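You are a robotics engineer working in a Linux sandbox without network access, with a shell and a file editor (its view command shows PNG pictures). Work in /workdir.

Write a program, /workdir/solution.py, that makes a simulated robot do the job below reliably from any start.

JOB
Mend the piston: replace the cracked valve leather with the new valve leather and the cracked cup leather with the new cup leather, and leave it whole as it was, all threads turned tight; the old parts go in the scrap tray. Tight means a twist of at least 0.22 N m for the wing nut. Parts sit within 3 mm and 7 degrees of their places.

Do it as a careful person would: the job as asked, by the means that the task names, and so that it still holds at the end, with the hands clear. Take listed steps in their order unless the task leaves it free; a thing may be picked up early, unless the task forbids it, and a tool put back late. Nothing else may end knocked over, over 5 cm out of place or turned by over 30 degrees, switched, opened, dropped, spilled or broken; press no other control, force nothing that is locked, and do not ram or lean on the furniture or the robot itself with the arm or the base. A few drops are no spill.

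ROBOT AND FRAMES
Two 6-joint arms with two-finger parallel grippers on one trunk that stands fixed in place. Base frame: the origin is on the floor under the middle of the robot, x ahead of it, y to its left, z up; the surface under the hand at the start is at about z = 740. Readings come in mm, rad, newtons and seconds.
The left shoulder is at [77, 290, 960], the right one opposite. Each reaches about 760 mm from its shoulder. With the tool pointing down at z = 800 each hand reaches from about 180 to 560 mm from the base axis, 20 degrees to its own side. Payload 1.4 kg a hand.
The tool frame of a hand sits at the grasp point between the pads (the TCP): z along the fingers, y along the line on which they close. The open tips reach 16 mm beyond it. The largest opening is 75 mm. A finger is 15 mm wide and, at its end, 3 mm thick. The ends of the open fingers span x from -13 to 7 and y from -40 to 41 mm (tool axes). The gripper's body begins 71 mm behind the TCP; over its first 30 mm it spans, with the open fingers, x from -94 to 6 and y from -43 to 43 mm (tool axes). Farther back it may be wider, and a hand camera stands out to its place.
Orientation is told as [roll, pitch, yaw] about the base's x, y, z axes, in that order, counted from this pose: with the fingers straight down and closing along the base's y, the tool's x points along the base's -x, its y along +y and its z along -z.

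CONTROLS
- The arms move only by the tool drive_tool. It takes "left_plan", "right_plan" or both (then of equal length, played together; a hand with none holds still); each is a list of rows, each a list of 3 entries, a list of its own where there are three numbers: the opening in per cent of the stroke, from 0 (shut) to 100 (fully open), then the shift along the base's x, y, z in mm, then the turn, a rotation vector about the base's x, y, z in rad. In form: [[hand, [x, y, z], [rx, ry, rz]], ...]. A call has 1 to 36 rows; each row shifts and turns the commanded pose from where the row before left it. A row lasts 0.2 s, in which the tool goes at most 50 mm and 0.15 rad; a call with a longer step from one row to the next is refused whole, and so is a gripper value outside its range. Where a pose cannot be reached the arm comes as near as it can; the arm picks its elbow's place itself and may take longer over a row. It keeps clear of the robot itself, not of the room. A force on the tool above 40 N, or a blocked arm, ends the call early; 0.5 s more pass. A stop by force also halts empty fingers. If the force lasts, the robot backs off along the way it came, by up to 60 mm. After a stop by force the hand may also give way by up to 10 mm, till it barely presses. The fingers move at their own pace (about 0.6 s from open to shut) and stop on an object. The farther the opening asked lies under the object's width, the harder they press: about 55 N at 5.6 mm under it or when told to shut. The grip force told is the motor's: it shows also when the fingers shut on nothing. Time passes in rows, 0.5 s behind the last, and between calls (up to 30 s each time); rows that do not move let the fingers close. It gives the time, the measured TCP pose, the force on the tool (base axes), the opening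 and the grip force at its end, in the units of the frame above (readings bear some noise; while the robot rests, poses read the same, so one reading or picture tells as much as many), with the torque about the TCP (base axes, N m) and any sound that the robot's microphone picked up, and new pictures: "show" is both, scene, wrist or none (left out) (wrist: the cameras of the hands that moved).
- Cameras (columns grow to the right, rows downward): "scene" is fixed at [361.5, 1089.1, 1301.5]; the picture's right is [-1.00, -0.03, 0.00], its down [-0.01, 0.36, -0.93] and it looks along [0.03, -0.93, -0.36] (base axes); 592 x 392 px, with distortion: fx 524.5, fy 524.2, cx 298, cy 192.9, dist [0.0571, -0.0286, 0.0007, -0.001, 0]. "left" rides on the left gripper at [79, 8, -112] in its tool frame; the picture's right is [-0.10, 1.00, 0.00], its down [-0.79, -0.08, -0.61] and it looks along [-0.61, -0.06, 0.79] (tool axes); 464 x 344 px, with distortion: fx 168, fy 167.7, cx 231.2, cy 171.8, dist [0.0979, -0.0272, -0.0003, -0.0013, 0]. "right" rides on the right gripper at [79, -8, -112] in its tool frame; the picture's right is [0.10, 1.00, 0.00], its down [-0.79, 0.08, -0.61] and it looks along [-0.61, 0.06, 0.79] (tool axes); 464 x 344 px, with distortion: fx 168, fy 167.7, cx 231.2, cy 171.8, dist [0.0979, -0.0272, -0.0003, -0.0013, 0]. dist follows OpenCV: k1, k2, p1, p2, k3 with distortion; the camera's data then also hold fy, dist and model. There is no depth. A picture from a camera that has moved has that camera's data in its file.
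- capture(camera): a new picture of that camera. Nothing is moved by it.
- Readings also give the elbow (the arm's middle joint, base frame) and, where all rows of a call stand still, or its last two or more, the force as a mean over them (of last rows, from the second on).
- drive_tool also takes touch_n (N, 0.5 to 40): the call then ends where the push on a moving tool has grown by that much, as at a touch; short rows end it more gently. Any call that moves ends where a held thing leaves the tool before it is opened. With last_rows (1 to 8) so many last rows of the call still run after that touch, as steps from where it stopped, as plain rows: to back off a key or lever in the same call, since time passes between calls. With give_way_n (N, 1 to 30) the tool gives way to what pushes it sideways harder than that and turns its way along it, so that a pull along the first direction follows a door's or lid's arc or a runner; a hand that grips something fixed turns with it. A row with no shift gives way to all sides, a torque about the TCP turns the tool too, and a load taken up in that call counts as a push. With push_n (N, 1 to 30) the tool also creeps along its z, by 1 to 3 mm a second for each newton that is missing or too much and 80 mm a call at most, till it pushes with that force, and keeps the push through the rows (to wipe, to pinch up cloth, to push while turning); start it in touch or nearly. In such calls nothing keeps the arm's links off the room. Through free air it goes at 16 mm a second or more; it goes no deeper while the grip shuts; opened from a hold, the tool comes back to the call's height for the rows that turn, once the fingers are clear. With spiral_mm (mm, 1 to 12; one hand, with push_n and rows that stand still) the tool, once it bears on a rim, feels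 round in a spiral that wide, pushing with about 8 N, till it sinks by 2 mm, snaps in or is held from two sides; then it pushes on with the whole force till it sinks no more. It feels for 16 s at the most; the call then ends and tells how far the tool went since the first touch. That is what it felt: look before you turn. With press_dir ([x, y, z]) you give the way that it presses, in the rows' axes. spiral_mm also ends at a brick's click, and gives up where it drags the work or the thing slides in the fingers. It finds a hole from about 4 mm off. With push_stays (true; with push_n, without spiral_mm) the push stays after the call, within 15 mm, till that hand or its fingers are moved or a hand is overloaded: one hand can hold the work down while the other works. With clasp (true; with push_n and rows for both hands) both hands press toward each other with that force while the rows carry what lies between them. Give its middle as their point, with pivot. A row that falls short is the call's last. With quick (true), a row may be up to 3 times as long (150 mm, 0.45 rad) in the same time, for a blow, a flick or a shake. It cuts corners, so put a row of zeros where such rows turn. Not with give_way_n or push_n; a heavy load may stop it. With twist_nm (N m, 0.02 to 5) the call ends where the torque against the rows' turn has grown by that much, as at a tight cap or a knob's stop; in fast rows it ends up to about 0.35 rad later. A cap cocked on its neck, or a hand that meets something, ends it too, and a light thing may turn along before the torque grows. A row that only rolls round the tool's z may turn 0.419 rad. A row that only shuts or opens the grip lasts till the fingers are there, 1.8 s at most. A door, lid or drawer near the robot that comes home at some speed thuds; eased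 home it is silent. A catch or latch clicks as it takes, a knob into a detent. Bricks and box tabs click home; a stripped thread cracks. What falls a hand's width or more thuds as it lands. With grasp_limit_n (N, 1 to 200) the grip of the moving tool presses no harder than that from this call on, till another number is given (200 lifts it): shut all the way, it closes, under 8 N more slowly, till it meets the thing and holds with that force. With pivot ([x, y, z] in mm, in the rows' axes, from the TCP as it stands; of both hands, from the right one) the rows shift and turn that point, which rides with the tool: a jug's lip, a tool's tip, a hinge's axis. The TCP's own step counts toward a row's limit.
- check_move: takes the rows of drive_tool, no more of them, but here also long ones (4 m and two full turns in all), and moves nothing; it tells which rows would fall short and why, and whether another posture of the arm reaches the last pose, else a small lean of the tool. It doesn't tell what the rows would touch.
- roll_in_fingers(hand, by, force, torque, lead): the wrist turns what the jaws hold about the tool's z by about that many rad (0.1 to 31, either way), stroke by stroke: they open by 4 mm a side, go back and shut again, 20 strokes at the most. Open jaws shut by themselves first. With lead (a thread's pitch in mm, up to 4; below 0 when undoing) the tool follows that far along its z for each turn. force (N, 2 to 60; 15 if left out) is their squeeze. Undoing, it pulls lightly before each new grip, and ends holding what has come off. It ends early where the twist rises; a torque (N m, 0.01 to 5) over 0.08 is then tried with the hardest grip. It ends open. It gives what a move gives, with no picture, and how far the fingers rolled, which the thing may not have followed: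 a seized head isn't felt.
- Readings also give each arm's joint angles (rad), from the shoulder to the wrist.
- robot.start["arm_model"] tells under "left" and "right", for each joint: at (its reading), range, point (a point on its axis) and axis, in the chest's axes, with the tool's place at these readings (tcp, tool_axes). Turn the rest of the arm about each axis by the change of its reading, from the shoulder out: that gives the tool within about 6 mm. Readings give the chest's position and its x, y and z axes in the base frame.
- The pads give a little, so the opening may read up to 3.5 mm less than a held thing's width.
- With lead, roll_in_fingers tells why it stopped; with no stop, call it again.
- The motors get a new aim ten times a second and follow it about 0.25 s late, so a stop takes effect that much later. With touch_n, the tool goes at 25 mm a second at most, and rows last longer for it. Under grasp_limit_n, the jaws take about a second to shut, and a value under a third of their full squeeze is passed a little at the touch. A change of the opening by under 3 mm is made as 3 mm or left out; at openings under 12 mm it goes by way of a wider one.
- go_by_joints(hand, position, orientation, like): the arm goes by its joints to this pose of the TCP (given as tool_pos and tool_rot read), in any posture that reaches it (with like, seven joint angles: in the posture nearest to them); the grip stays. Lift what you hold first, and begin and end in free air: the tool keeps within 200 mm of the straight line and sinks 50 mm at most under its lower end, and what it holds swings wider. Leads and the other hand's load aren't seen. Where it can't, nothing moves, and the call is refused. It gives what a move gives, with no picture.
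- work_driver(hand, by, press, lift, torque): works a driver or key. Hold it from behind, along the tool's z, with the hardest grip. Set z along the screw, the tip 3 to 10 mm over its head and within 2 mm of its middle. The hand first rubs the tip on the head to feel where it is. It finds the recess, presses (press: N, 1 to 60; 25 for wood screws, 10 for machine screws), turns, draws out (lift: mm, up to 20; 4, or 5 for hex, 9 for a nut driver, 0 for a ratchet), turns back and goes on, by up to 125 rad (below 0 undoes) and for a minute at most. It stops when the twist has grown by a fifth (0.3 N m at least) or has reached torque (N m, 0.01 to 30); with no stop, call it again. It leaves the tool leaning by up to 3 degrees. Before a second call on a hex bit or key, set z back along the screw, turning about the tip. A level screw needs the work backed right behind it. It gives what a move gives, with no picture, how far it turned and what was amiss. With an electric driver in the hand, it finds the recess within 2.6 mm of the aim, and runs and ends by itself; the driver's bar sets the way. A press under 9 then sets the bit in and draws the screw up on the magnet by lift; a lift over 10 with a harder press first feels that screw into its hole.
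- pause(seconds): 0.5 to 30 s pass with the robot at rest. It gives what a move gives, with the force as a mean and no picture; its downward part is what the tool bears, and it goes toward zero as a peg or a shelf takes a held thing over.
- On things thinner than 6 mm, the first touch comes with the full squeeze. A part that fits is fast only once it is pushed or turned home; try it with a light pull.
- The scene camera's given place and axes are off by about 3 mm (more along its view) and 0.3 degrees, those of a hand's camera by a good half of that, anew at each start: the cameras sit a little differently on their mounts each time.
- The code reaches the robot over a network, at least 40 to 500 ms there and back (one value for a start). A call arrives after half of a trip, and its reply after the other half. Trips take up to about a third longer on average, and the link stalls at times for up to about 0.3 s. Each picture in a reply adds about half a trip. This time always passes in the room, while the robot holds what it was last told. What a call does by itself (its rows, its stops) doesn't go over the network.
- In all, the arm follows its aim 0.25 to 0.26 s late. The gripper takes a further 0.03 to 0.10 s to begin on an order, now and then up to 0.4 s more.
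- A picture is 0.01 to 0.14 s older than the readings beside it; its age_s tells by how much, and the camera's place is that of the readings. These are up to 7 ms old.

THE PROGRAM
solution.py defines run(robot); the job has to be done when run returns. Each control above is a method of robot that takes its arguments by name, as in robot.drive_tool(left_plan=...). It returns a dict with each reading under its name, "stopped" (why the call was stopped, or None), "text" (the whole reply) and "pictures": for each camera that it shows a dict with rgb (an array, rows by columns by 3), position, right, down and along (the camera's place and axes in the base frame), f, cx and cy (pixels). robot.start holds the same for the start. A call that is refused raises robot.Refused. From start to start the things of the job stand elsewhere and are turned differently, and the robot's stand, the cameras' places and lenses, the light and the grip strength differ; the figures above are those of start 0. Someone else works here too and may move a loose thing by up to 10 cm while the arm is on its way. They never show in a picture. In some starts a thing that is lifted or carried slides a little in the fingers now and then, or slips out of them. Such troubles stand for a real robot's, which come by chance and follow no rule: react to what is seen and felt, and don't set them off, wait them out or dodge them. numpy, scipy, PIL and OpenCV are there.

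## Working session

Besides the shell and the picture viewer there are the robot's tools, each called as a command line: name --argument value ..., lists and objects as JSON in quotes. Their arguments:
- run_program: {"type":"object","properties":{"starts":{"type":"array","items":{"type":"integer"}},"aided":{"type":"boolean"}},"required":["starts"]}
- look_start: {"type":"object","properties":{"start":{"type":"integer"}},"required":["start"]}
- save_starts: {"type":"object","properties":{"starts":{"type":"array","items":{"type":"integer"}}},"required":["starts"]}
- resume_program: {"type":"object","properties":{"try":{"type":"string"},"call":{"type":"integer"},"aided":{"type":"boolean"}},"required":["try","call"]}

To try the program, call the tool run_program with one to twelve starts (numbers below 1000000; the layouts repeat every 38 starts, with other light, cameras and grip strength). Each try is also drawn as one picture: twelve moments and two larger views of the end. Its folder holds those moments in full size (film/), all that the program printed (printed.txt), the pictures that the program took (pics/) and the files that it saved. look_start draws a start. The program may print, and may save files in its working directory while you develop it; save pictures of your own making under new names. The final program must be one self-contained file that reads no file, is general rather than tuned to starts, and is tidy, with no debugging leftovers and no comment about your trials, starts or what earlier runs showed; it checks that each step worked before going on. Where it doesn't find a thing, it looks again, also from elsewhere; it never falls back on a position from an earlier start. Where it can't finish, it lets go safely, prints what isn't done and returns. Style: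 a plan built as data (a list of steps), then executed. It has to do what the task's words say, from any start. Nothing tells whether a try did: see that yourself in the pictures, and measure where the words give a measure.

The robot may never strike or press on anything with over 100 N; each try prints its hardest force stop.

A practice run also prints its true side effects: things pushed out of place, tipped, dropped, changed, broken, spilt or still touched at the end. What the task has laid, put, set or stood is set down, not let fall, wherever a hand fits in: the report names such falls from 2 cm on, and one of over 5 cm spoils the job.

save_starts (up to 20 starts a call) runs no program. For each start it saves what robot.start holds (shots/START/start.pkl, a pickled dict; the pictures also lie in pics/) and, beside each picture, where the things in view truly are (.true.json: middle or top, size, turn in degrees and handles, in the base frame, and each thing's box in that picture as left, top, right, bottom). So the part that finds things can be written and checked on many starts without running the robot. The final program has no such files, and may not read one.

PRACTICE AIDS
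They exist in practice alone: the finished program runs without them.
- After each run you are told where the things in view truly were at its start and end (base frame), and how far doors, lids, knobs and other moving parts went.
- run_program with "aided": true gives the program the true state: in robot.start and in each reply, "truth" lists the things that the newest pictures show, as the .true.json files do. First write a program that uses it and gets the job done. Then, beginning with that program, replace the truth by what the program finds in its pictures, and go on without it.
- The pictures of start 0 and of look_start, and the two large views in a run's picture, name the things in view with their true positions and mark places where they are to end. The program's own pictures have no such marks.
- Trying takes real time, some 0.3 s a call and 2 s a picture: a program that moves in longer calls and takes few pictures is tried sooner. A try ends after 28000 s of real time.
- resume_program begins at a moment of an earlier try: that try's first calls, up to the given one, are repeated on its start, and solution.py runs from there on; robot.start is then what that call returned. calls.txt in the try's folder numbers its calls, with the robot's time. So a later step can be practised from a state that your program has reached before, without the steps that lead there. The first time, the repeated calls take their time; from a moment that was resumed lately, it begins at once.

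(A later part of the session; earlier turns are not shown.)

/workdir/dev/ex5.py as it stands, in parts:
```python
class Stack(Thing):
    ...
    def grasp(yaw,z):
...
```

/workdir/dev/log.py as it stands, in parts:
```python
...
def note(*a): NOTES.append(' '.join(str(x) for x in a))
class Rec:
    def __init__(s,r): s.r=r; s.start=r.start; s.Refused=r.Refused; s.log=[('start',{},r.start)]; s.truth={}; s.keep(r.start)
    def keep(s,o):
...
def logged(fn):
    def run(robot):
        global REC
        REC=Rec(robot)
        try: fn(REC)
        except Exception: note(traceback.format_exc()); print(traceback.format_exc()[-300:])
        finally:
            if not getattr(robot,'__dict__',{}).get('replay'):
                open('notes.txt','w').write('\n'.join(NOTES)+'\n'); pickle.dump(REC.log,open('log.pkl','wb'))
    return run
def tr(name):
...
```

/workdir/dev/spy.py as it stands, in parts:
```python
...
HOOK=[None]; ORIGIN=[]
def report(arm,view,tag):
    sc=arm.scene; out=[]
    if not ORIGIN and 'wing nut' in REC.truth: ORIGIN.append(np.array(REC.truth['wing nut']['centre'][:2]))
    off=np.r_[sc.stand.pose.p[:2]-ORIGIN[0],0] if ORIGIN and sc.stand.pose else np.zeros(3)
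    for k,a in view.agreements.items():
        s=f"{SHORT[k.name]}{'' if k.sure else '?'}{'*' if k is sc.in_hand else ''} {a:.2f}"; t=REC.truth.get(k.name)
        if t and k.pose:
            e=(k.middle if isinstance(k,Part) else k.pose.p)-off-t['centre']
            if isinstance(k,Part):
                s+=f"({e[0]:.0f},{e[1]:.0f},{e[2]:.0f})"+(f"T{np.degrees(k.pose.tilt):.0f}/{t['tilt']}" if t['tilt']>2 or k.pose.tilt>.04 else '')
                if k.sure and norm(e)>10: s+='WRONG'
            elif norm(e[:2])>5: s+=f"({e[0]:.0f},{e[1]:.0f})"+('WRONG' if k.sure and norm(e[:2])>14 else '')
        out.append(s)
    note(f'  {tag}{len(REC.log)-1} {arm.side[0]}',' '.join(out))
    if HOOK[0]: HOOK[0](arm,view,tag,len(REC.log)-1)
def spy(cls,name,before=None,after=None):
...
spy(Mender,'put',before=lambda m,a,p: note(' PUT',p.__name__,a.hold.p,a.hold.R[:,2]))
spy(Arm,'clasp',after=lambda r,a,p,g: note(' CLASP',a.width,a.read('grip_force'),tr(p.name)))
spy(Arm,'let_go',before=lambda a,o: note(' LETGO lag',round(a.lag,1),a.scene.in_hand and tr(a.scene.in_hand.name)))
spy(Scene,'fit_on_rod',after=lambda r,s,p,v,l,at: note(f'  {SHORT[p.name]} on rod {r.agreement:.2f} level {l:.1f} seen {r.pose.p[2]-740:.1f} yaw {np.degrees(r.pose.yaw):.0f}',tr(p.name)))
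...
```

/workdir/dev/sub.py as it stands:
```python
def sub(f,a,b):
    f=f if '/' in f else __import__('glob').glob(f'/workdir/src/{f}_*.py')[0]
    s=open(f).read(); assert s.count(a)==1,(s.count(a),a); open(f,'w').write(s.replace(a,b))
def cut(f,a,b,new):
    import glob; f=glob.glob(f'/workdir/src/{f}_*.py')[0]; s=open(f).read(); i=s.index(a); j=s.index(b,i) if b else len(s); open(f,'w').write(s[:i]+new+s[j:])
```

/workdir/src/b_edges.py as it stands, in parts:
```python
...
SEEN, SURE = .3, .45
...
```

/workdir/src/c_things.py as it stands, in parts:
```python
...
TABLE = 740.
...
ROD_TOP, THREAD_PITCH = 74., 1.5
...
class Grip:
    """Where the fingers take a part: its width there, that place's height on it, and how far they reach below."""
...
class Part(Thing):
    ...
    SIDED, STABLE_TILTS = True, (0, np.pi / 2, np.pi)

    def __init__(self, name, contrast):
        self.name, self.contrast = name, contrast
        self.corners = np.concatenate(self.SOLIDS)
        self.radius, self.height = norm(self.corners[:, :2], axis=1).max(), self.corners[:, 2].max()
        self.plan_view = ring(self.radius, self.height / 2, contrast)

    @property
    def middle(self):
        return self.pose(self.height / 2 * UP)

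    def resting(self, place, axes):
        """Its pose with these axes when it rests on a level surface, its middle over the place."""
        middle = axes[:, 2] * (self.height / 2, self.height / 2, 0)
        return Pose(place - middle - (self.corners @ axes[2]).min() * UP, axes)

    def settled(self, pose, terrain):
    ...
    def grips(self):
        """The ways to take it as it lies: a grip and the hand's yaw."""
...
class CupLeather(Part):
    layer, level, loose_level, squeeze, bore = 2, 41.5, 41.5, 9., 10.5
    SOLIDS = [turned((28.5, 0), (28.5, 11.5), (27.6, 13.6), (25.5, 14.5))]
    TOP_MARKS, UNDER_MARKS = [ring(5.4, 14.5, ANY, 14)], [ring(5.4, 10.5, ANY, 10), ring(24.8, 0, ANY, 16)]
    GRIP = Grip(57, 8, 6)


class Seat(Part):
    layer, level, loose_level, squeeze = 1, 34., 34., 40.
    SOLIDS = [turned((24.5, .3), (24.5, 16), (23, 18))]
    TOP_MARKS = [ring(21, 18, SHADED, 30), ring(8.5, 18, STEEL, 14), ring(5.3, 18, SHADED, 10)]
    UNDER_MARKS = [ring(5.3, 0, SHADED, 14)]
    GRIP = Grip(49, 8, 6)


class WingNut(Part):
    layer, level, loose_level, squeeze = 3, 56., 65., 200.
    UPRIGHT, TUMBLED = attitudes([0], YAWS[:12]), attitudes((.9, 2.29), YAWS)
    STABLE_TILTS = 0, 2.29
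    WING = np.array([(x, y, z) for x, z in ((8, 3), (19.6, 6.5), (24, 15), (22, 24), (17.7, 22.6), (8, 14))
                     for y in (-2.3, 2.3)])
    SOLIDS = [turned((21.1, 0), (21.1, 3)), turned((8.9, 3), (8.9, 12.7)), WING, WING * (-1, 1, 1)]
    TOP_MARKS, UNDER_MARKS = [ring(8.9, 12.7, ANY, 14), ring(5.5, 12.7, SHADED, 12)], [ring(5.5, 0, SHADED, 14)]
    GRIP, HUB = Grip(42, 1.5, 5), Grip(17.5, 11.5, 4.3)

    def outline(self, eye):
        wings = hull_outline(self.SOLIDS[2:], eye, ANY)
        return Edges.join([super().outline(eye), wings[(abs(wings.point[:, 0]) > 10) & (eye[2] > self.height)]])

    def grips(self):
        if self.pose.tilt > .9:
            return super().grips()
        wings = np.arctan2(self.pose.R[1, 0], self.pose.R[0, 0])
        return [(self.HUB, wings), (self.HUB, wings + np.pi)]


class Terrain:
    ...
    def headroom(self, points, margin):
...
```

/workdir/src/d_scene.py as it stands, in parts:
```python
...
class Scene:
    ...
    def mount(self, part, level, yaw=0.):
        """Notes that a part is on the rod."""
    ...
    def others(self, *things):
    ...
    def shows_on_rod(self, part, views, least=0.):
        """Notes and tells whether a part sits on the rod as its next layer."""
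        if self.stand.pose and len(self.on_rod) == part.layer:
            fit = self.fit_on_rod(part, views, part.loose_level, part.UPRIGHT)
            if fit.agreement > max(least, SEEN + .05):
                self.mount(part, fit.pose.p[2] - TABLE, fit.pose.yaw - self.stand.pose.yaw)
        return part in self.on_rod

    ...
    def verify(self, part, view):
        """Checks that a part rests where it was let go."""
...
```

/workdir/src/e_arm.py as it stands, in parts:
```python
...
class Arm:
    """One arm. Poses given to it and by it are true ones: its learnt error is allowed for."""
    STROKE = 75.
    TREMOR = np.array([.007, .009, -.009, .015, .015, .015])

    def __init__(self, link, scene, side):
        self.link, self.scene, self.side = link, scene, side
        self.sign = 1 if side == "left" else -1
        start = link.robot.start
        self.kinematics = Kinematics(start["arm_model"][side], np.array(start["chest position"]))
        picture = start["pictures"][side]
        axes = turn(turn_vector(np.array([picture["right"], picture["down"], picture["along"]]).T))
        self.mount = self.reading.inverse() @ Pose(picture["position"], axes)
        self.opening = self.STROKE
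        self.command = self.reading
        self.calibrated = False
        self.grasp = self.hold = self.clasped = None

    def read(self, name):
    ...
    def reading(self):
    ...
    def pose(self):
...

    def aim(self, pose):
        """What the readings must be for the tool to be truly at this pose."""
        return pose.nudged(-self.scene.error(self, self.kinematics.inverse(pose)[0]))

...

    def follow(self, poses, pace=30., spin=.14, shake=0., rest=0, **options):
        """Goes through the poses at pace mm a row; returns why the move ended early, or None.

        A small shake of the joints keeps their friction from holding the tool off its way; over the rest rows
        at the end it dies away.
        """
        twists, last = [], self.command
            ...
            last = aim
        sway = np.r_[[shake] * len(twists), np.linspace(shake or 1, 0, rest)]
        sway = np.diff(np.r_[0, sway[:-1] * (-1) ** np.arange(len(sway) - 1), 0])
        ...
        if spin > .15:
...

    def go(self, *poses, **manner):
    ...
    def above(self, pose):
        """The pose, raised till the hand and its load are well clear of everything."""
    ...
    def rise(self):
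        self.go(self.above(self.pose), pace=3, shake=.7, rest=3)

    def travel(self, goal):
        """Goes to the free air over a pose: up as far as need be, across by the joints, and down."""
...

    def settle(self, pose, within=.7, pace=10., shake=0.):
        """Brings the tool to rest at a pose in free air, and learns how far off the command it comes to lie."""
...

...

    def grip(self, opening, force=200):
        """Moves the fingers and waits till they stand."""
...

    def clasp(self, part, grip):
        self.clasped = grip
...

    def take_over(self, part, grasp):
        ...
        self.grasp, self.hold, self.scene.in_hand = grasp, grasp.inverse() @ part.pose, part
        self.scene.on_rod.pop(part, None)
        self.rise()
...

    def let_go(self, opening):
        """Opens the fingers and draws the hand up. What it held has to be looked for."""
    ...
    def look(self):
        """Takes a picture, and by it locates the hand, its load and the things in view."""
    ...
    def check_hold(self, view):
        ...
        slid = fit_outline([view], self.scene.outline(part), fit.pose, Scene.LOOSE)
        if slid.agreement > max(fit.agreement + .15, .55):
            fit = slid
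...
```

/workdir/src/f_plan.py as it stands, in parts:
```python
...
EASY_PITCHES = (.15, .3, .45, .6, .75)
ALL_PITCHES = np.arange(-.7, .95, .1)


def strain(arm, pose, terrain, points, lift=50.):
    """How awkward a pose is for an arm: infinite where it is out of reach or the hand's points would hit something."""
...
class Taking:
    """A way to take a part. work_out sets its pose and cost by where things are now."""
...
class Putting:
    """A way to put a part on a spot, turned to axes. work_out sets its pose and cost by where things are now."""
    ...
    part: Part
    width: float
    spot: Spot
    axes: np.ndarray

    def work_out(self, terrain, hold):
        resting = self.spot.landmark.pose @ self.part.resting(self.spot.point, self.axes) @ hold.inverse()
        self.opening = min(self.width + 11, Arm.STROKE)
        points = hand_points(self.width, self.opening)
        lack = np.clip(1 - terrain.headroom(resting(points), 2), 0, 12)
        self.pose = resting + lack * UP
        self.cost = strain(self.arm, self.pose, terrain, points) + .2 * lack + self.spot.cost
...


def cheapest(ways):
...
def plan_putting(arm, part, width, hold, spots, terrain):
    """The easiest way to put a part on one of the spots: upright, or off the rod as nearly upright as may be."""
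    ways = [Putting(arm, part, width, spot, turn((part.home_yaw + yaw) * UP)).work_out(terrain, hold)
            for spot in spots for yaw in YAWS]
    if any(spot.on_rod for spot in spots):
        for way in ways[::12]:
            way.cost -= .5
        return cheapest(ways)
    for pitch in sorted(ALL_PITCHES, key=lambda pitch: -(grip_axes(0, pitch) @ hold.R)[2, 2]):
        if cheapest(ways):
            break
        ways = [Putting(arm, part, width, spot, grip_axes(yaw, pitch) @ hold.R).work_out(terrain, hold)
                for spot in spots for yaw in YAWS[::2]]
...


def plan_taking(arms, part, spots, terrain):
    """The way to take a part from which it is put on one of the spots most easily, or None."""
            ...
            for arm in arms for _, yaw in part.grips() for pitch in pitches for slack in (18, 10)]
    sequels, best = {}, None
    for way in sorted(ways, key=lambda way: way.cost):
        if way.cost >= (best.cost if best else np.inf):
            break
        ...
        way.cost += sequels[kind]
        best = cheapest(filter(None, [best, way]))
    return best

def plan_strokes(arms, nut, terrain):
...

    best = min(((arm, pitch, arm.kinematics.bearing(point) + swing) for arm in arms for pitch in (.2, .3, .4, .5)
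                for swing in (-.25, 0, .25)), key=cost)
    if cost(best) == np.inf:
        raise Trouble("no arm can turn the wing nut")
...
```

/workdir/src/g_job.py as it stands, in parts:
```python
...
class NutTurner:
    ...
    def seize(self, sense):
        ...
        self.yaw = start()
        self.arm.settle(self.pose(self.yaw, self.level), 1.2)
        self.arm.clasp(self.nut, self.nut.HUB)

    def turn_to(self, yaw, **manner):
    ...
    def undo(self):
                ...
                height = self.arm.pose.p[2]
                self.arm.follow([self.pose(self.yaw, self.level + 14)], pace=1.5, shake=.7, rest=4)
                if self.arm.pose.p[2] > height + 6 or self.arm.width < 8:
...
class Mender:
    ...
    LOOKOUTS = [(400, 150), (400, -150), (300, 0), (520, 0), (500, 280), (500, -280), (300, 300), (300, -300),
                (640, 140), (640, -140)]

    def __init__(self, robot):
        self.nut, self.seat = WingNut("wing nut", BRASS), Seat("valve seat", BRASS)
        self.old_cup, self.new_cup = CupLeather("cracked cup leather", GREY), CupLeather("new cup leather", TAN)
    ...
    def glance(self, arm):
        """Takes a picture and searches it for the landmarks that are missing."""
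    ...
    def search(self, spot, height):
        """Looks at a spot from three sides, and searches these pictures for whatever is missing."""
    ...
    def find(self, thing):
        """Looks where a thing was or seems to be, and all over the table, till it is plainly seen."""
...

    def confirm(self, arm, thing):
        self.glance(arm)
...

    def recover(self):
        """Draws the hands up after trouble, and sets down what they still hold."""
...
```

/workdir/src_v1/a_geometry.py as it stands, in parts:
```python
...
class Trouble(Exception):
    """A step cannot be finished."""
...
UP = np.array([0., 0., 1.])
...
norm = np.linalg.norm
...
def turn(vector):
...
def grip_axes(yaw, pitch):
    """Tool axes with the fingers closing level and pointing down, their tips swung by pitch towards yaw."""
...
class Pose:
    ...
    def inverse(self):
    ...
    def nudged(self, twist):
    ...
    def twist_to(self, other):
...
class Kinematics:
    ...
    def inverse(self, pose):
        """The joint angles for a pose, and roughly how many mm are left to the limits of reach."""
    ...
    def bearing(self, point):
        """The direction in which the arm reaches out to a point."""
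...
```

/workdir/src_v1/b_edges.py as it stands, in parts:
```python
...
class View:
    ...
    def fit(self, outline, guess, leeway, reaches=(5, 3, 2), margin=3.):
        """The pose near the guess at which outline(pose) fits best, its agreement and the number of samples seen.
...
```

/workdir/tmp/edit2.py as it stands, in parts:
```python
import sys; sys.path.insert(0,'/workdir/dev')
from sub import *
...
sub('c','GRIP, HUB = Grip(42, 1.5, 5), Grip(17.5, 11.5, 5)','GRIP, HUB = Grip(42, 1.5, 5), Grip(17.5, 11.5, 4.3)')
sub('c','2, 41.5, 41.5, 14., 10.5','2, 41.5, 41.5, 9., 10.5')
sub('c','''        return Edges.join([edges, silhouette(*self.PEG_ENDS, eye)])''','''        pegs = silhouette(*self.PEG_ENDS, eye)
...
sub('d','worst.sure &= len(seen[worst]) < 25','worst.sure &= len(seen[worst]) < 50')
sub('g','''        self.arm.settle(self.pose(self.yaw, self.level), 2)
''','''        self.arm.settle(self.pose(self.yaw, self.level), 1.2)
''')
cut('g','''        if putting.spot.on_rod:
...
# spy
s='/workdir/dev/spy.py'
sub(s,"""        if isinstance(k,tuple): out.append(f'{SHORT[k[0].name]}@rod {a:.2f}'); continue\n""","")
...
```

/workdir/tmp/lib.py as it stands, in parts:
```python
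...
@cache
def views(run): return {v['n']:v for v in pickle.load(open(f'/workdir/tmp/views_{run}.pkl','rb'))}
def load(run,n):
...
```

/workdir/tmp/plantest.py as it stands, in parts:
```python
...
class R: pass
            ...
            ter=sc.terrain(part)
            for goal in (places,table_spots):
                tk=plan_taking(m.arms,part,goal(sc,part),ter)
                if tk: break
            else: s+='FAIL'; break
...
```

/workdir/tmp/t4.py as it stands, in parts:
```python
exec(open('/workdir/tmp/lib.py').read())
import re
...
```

```bash
cd /workdir; cat > tmp/edit3.py <<'EOF'
import sys; sys.path.insert(0,'/workdir/dev')
from sub import *
# ---- arm
sub('e','TREMOR = np.array([.007, .009, -.009, .015, .015, .015])','TREMOR = np.array([.008, .014, -.019, .018, .014, .014])')
sub('e','''        self.calibrated = False
''','''        self.gain, self.settled_angles = 1., self.angles
        self.calibrated = False
''')
sub('e','self.grasp = self.hold = self.clasped = None','self.grasp = self.hold = self.clasped = self.clasped_higher = None')
sub('e','def follow(self, poses, pace=30., spin=.14, shake=0., rest=0, **options):','def follow(self, poses, pace=30., spin=.14, shake=False, rest=0, **options):')
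sub('e','sway = np.r_[[shake] * len(twists), np.linspace(shake or 1, 0, rest)]','sway = np.r_[[.6 * shake] * len(twists), np.linspace(.6 if shake else 1, 0, rest)]')
sub('e','pace=3, shake=.7, rest=3)','pace=3, shake=True, rest=3)')
cut('e','    def settle(self','    def grip(self','''    def settle(self, pose, within=1.5):
        """Brings the tool to rest at a pose in free air, and learns how far off its command it comes to lie."""
        for _ in range(4):
            self.go(pose, pace=8, rest=13)
            doubt = self.gain + .1 + 3 * norm(self.angles - self.settled_angles)
            self.gain, self.settled_angles = doubt / (doubt + 1), self.angles
            miss = self.command.twist_to(self.reading)
            self.command = self.command.nudged(self.gain * miss)
            if norm(miss * (1, 1, 1, 30, 30, 10)) < within:
                return

    def lower(self, pose, leeway):
        """Goes gently down to a pose, and checks that nothing has held the tool up by more than leeway."""
        self.go(pose, pace=3, shake=True, rest=6)
        if self.reading.p[2] - self.command.p[2] > leeway:
            raise Trouble(f"the {self.side} hand does not go down to its place")

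''')
cut('e','''    @property
    def lag''','    def aim(self','')
sub('e','''                self.command = self.reading
''','''                self.command, self.gain = self.reading, 3.
''')
cut('e','    def clasp(self','        self.scene.on_rod.pop','''    def clasp(self, part, grip, pose):
        """Shuts the fingers on a part, the tool having been sent to this pose."""
        self.grip(0, part.squeeze)
        self.clasped, self.clasped_higher = grip, self.pose.p[2] - pose.p[2]
        if not -9 < self.width - grip.width < 5:
            raise Trouble(f"the fingers did not close on the {part.name}")

    def take_over(self, part, pose):
        """Lifts a part that was clasped from this pose, and looks how it is held."""
        self.grasp = pose + self.clasped_higher * UP
        self.hold, self.scene.in_hand = self.grasp.inverse() @ part.pose, part
''')
sub('e','max(fit.agreement + .15, .55)','max(fit.agreement + .1, .52)')
# ---- things
sub('c','Grip(17.5, 11.5, 4.3)','Grip(17.5, 11.5, 2.8)')
sub('c','2, 41.5, 41.5, 9., 10.5','2, 41.5, 41.5, 14., 10.5')
sub('c','Grip(57, 8, 6)','Grip(57, 8, 5)')
sub('c','Grip(49, 8, 6)','Grip(49, 9, 4.5)')
# ---- scene
sub('d','''            if fit.agreement > max(least, SEEN + .05):
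                self.mount(part, fit.pose.p[2] - TABLE, fit.pose.yaw - self.stand.pose.yaw)
''','''            seen = self.stand.pose.inverse() @ fit.pose
            if fit.agreement > max(least, SEEN + .05) and abs(seen.p[2] - part.loose_level) < 2.2:
                self.mount(part, seen.p[2], seen.yaw)
''')
# ---- job
sub('g','''        self.arm.settle(self.pose(self.yaw, self.level), 1.2)
        self.arm.clasp(self.nut, self.nut.HUB)
''','''        self.arm.settle(self.pose(self.yaw, self.level), 2)
        self.arm.clasp(self.nut, self.nut.HUB, self.pose(self.yaw, self.level))
''')
sub('g','pace=1.5, shake=.7, rest=4','pace=1.5, shake=True, rest=4')
cut('g','    def confirm(self','    def recover','''    def confirm(self, way, thing, leeway):
        """Looks again at the thing that a way of taking or putting goes by; returns the corrected pose of the tool."""
        planned = way.pose
        self.glance(way.arm)
        if not thing.sure:
            raise Trouble(f"the {thing.name} is no longer where it was")
        shift = norm(way.work_out(self.scene.terrain(way.part)).pose.p - planned.p)
        if shift > (leeway if way.cost < np.inf else 4):
            raise Trouble(f"the way chosen for the {way.part.name} no longer fits")
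        return way.pose

    def take(self, taking):
        arm, part = self.use(taking.arm), taking.part
        arm.opening = taking.opening
        arm.travel(taking.pose)
        arm.settle(arm.above(self.confirm(taking, part, 25)), 2)
        arm.lower(taking.pose, 6)
        arm.lower(self.confirm(taking, part, 6), 5)
        arm.clasp(part, taking.grip, taking.pose)
        arm.take_over(part, taking.pose)

    def put(self, arm, places):
        """Puts what an arm holds on one of the places, lets go and looks how it lies."""
        part, terrain = self.scene.in_hand, self.scene.terrain()
        putting = plan_putting(arm, part, arm.clasped.width, arm.hold, places(self.scene, part), terrain)
        if not putting:
            raise Trouble(f"the {part.name} cannot be put down as it is held")
        arm.travel(putting.pose)
        arm.settle(arm.above(self.confirm(putting, putting.spot.landmark, 25)), 3)
        if putting.spot.on_rod:
            self.thread(putting)
        else:
            arm.lower(putting.pose + -1.5 * UP, 11)
        arm.let_go(putting.opening)
        self.scene.verify(part, self.glance(arm))
        self.find(part)

    def thread(self, putting):
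        """Slips a held part down the rod. Where its hole misses the rod's end, it is lifted and aimed a little aside."""
        arm, part = putting.arm, putting.part
        entry = ROD_TOP - part.bore - part.loose_level
        for aside in self.AIMS @ turn(arm.kinematics.bearing(putting.pose.p) * UP).T:
            arm.go(putting.pose + (entry + 8) * UP, pace=3, shake=True, rest=4)
            mouth = self.confirm(putting, self.scene.stand, 25) + entry * UP + aside
            arm.settle(mouth + 7 * UP, 1)
            arm.go(mouth + -11 * UP, pace=1, shake=True, rest=6)
            arm.look()
            if arm.pose.p[2] < mouth.p[2] - 5.5:
                arm.lower(putting.pose + -1.5 * UP + aside / 2, 6)
                return
        raise Trouble(f"the {part.name} does not go on the rod")

    def bring(self, part, places):
        """Brings a part to one of the places or, if no arm can do that at once, to where that will be easier."""
        for thing in self.scene.others(part):
            if not thing.sure:
                self.search(thing.pose.p, 150)
        self.find(part)
        terrain = self.scene.terrain(part)
        for goal, thorough in ((places, False), (table_spots, False), (table_spots, True)):
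            taking = plan_taking(self.arms, part, goal(self.scene, part), terrain, thorough)
            if taking:
                self.take(taking)
                self.put(taking.arm, goal)
                return
        part.sure = part in self.scene.on_rod
        raise Trouble(f"no hand can get at the {part.name}")

''')
sub('g','''                (640, 140), (640, -140)]
''','''                (640, 140), (640, -140)]
    # Outward and sideways from the arm. A part that bears on the rod's end creeps outward, so most aims fall short.
    AIMS = np.array([(-1, 0, 0), (-3.5, 0, 0), (1.5, 0, 0), (-2, 2, 0), (-2, -2, 0), (-6, 0, 0), (4, 0, 0)])
''')
# ---- plan
sub('f','''    width: float
    spot: Spot
    axes: np.ndarray

    def work_out(self, terrain, hold):
''','''    width: float
    hold: Pose
    spot: Spot
    axes: np.ndarray

    def work_out(self, terrain):
        hold = self.arm.hold or self.hold
''')
sub('f','''        lack = np.clip(1 - terrain.headroom(resting(points), 2), 0, 12)
''','''        lack = np.clip(1 - terrain.headroom(resting(points), 2), 0, 3 if self.spot.on_rod else 12)
''')
sub('f','''    ways = [Putting(arm, part, width, spot, turn((part.home_yaw + yaw) * UP)).work_out(terrain, hold)
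''','''    ways = [Putting(arm, part, width, hold, spot, turn((part.home_yaw + yaw) * UP)).work_out(terrain)
''')
sub('f','''            way.cost -= .5
        return cheapest(ways)
''','''            way.cost -= .5
        return cheapest(ways) if hold.R[2, 2] < -np.cos(STEEPEST_THREADING) else None
''')
sub('f','Putting(arm, part, width, spot, grip_axes(yaw, pitch) @ hold.R).work_out(terrain, hold)','Putting(arm, part, width, hold, spot, grip_axes(yaw, pitch) @ hold.R).work_out(terrain)')
sub('f','''ALL_PITCHES = np.arange(-.7, .95, .1)
''','''ALL_PITCHES = np.arange(-.7, .95, .1)
# At a greater pitch the hand camera sees a held part too flat to tell where its hole is.
STEEPEST_THREADING = .66
''')
cut('f','def plan_taking','    sequels, best','''def plan_taking(arms, part, spots, terrain, thorough):
    """The way to take a part from which it is put on one of the spots most easily, or None."""
    pitches = np.arange(-.7, .9, .04) if thorough else ALL_PITCHES if part.pose.tilt > .5 else EASY_PITCHES
    ways = [Taking(arm, part, yaw, pitch, slack).work_out(terrain) for arm in arms for _, yaw in part.grips()
            for pitch in pitches for slack in ((10, 6) if thorough else (18, 10))]
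''')
s='/workdir/dev/spy.py'
sub(s,"round(a.lag,1)","round(a.reading.p[2]-a.command.p[2],1)")
sub(s,"lambda r,a,p,g: note(' CLASP',a.width,a.read('grip_force'),tr(p.name)))","lambda r,a,p,g,q: note(' CLASP',a.width,a.read('grip_force'),f'dz {a.clasped_higher:.1f}',tr(p.name)))")
sub(s,"""        out.append(s)
""","""        if k is sc.in_hand: s+=f'z{k.pose.p[2]-740:.1f}'
        out.append(s)
""")
sub(s,"""    if HOOK[0]:""","""    P=lambda p:p and (p.p,p.R); n=len(REC.log)-1
    REC.views.append(dict(n=n,tag=tag,side=arm.side,pic=REC.log[-1][2]['pictures'][arm.side],mount=P(arm.mount),width=arm.width,eye=P(view.eye),stand=sc.state[42:45].copy(),marks=[P(m.pose) for m in sc.landmarks],truth=dict(REC.truth),origin=ORIGIN[:1],
            parts={p.name:(P(p.pose),p.sure,p in sc.on_rod) for p in sc.parts},held=sc.in_hand and sc.in_hand.name,hold=P(arm.hold),grasp=P(arm.grasp)))
    if HOOK[0]:""")
sub('/workdir/dev/log.py',"s.truth={}; s.keep","s.truth={}; s.views=[]; s.keep")
sub('/workdir/dev/log.py',"pickle.dump(REC.log,open('log.pkl','wb'))","REC.log[0][1]['views']=REC.views; pickle.dump(REC.log,open('log.pkl','wb'))")
sub('/workdir/tmp/lib.py',"for v in pickle.load(open(f'/workdir/tmp/views_{run}.pkl','rb'))}","for v in (pickle.load(open(f'/workdir/tmp/views_{run}.pkl','rb')) if run<'016' else pickle.load(open(f'/workdir/runs/{run}/log.pkl','rb'))[0][1]['views'])}")
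p='/workdir/tmp/plantest.py'
sub(p,"for goal in (places,table_spots):","for goal,th in ((places,0),(table_spots,0),(table_spots,1)):")
sub(p,"goal(sc,part),ter)\n                if tk","goal(sc,part),ter,th)\n                if tk")
EOF
python3 tmp/edit3.py; sed -i 's/sequels, best = {}, None/sequels, chosen = {}, None/; s/(best.cost if best else np.inf)/(chosen.cost if chosen else np.inf)/; s/best = cheapest(filter(None, \[best, way\]))/chosen = cheapest(filter(None, [chosen, way]))/; s/^    return best$/    return chosen/; s/^    best = min(((arm/    chosen = min(((arm/; s/^                for swing in (-.25, 0, .25)), key=cost)/                  for swing in (-.25, 0, .25)), key=cost)/; s/cost(best)/cost(chosen)/' src/f_plan.py; dev/build.sh; python3 tmp/plantest.py 14 15 & python3 tmp/plantest.py 6 27; wait; df -h /workdir | tail -1; du -sh runs tmp
```

```text
1682 solution.py
6 [485. -20.] r0.3 r45:3.0 r45:2.6 r45:1.4 r30:2.8 l60:1.8 r30:0.5 r45:2.2 r45:2.1 23s
14 [435. -20.] r0.3 r30:2.6 r30:2.1 r30:1.4 r30:2.4 l15:1.4 r30:0.2 r75:9.7>l45:2.0 r30:1.9 28s
27 [485.  80.] l0.4 l30:2.6 r60:2.7 l45:1.5 r45:3.5 l60:2.7 l30:0.3 l30:1.7 l45:2.1 26s
15 [485.  30.] l0.3 l45:2.6 r60:2.7 l45:1.5 r45:3.2 l45:1.3 r45:0.5 l75:7.2>l45:1.7 l45:2.1 27s
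/dev/vda        252G  3.6G   78G   5% /
1.5G	runs
699M	tmp
```

```bash
cd /workdir && ls && ls src dev tmp && wc -l src/*.py && cat dev/build.sh
```

```text
dev
pics
runs
shots
solution.py
src
src_old
src_v1
start0
tmp
dev:
build.sh
bundle.py
ex1.py
ex2.py
ex3.py
ex4.py
ex5.py
ex6.py
ex7.py
ex_base.py
ex_head.py
kin.py
log.py
n.sh
spy.py
sub.py
vis0.py
vis1.py

src:
a_geometry.py
b_edges.py
c_things.py
d_scene.py
e_arm.py
f_plan.py
g_job.py

tmp:
a.py
chroma.py
clasp.py
edit1.py
edit2.py
edit3.py
fric.py
fric015.pkl
fric2.py
fric3.py
fric4.py
getviews.py
getviews2.py
gv1.txt
gv2.txt
ins.py
lib.py
m.png
m0.png
m1.png
m2.png
m3.png
mont.py
ov.py
plan15.py
plantest.py
plantest.txt
poses.pkl
rod.py
rod2.py
s0.png
show.py
t1.py
t2.py
t3.py
t4.py
tune_nut.py
v.png
v2.png
views_010_start3.pkl
views_010_start40.pkl
views_010_start78.pkl
views_012_start22.pkl
views_014_start0.pkl
views_014_start22.pkl
views_014_start4.pkl
views_015_start0.pkl
views_015_start14.pkl
views_015_start15.pkl
views_015_start2.pkl
views_015_start22.pkl
views_015_start27.pkl
views_015_start30.pkl
views_015_start4.pkl
views_015_start6.pkl
views_015_start7.pkl
views_015_start8.pkl
views_015_start9.pkl
  145 src/a_geometry.py
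  279 src/b_edges.py
  184 src/c_things.py
  215 src/d_scene.py
  230 src/e_arm.py
  167 src/f_plan.py
  358 src/g_job.py
 1578 total
#!/bin/bash
cd /workdir; cat src/[a-z]_*.py dev/log.py dev/spy.py > solution.py
if [ -n "$1" ]; then echo "run=resumed(main,'/workdir/runs/$1/log.pkl',$2)" >> solution.py; fi
python3 -c "exec(open('solution.py').read())" && python3 -m pyflakes <(cat src/[a-z]_*.py) 2>/dev/null; wc -l solution.py
```

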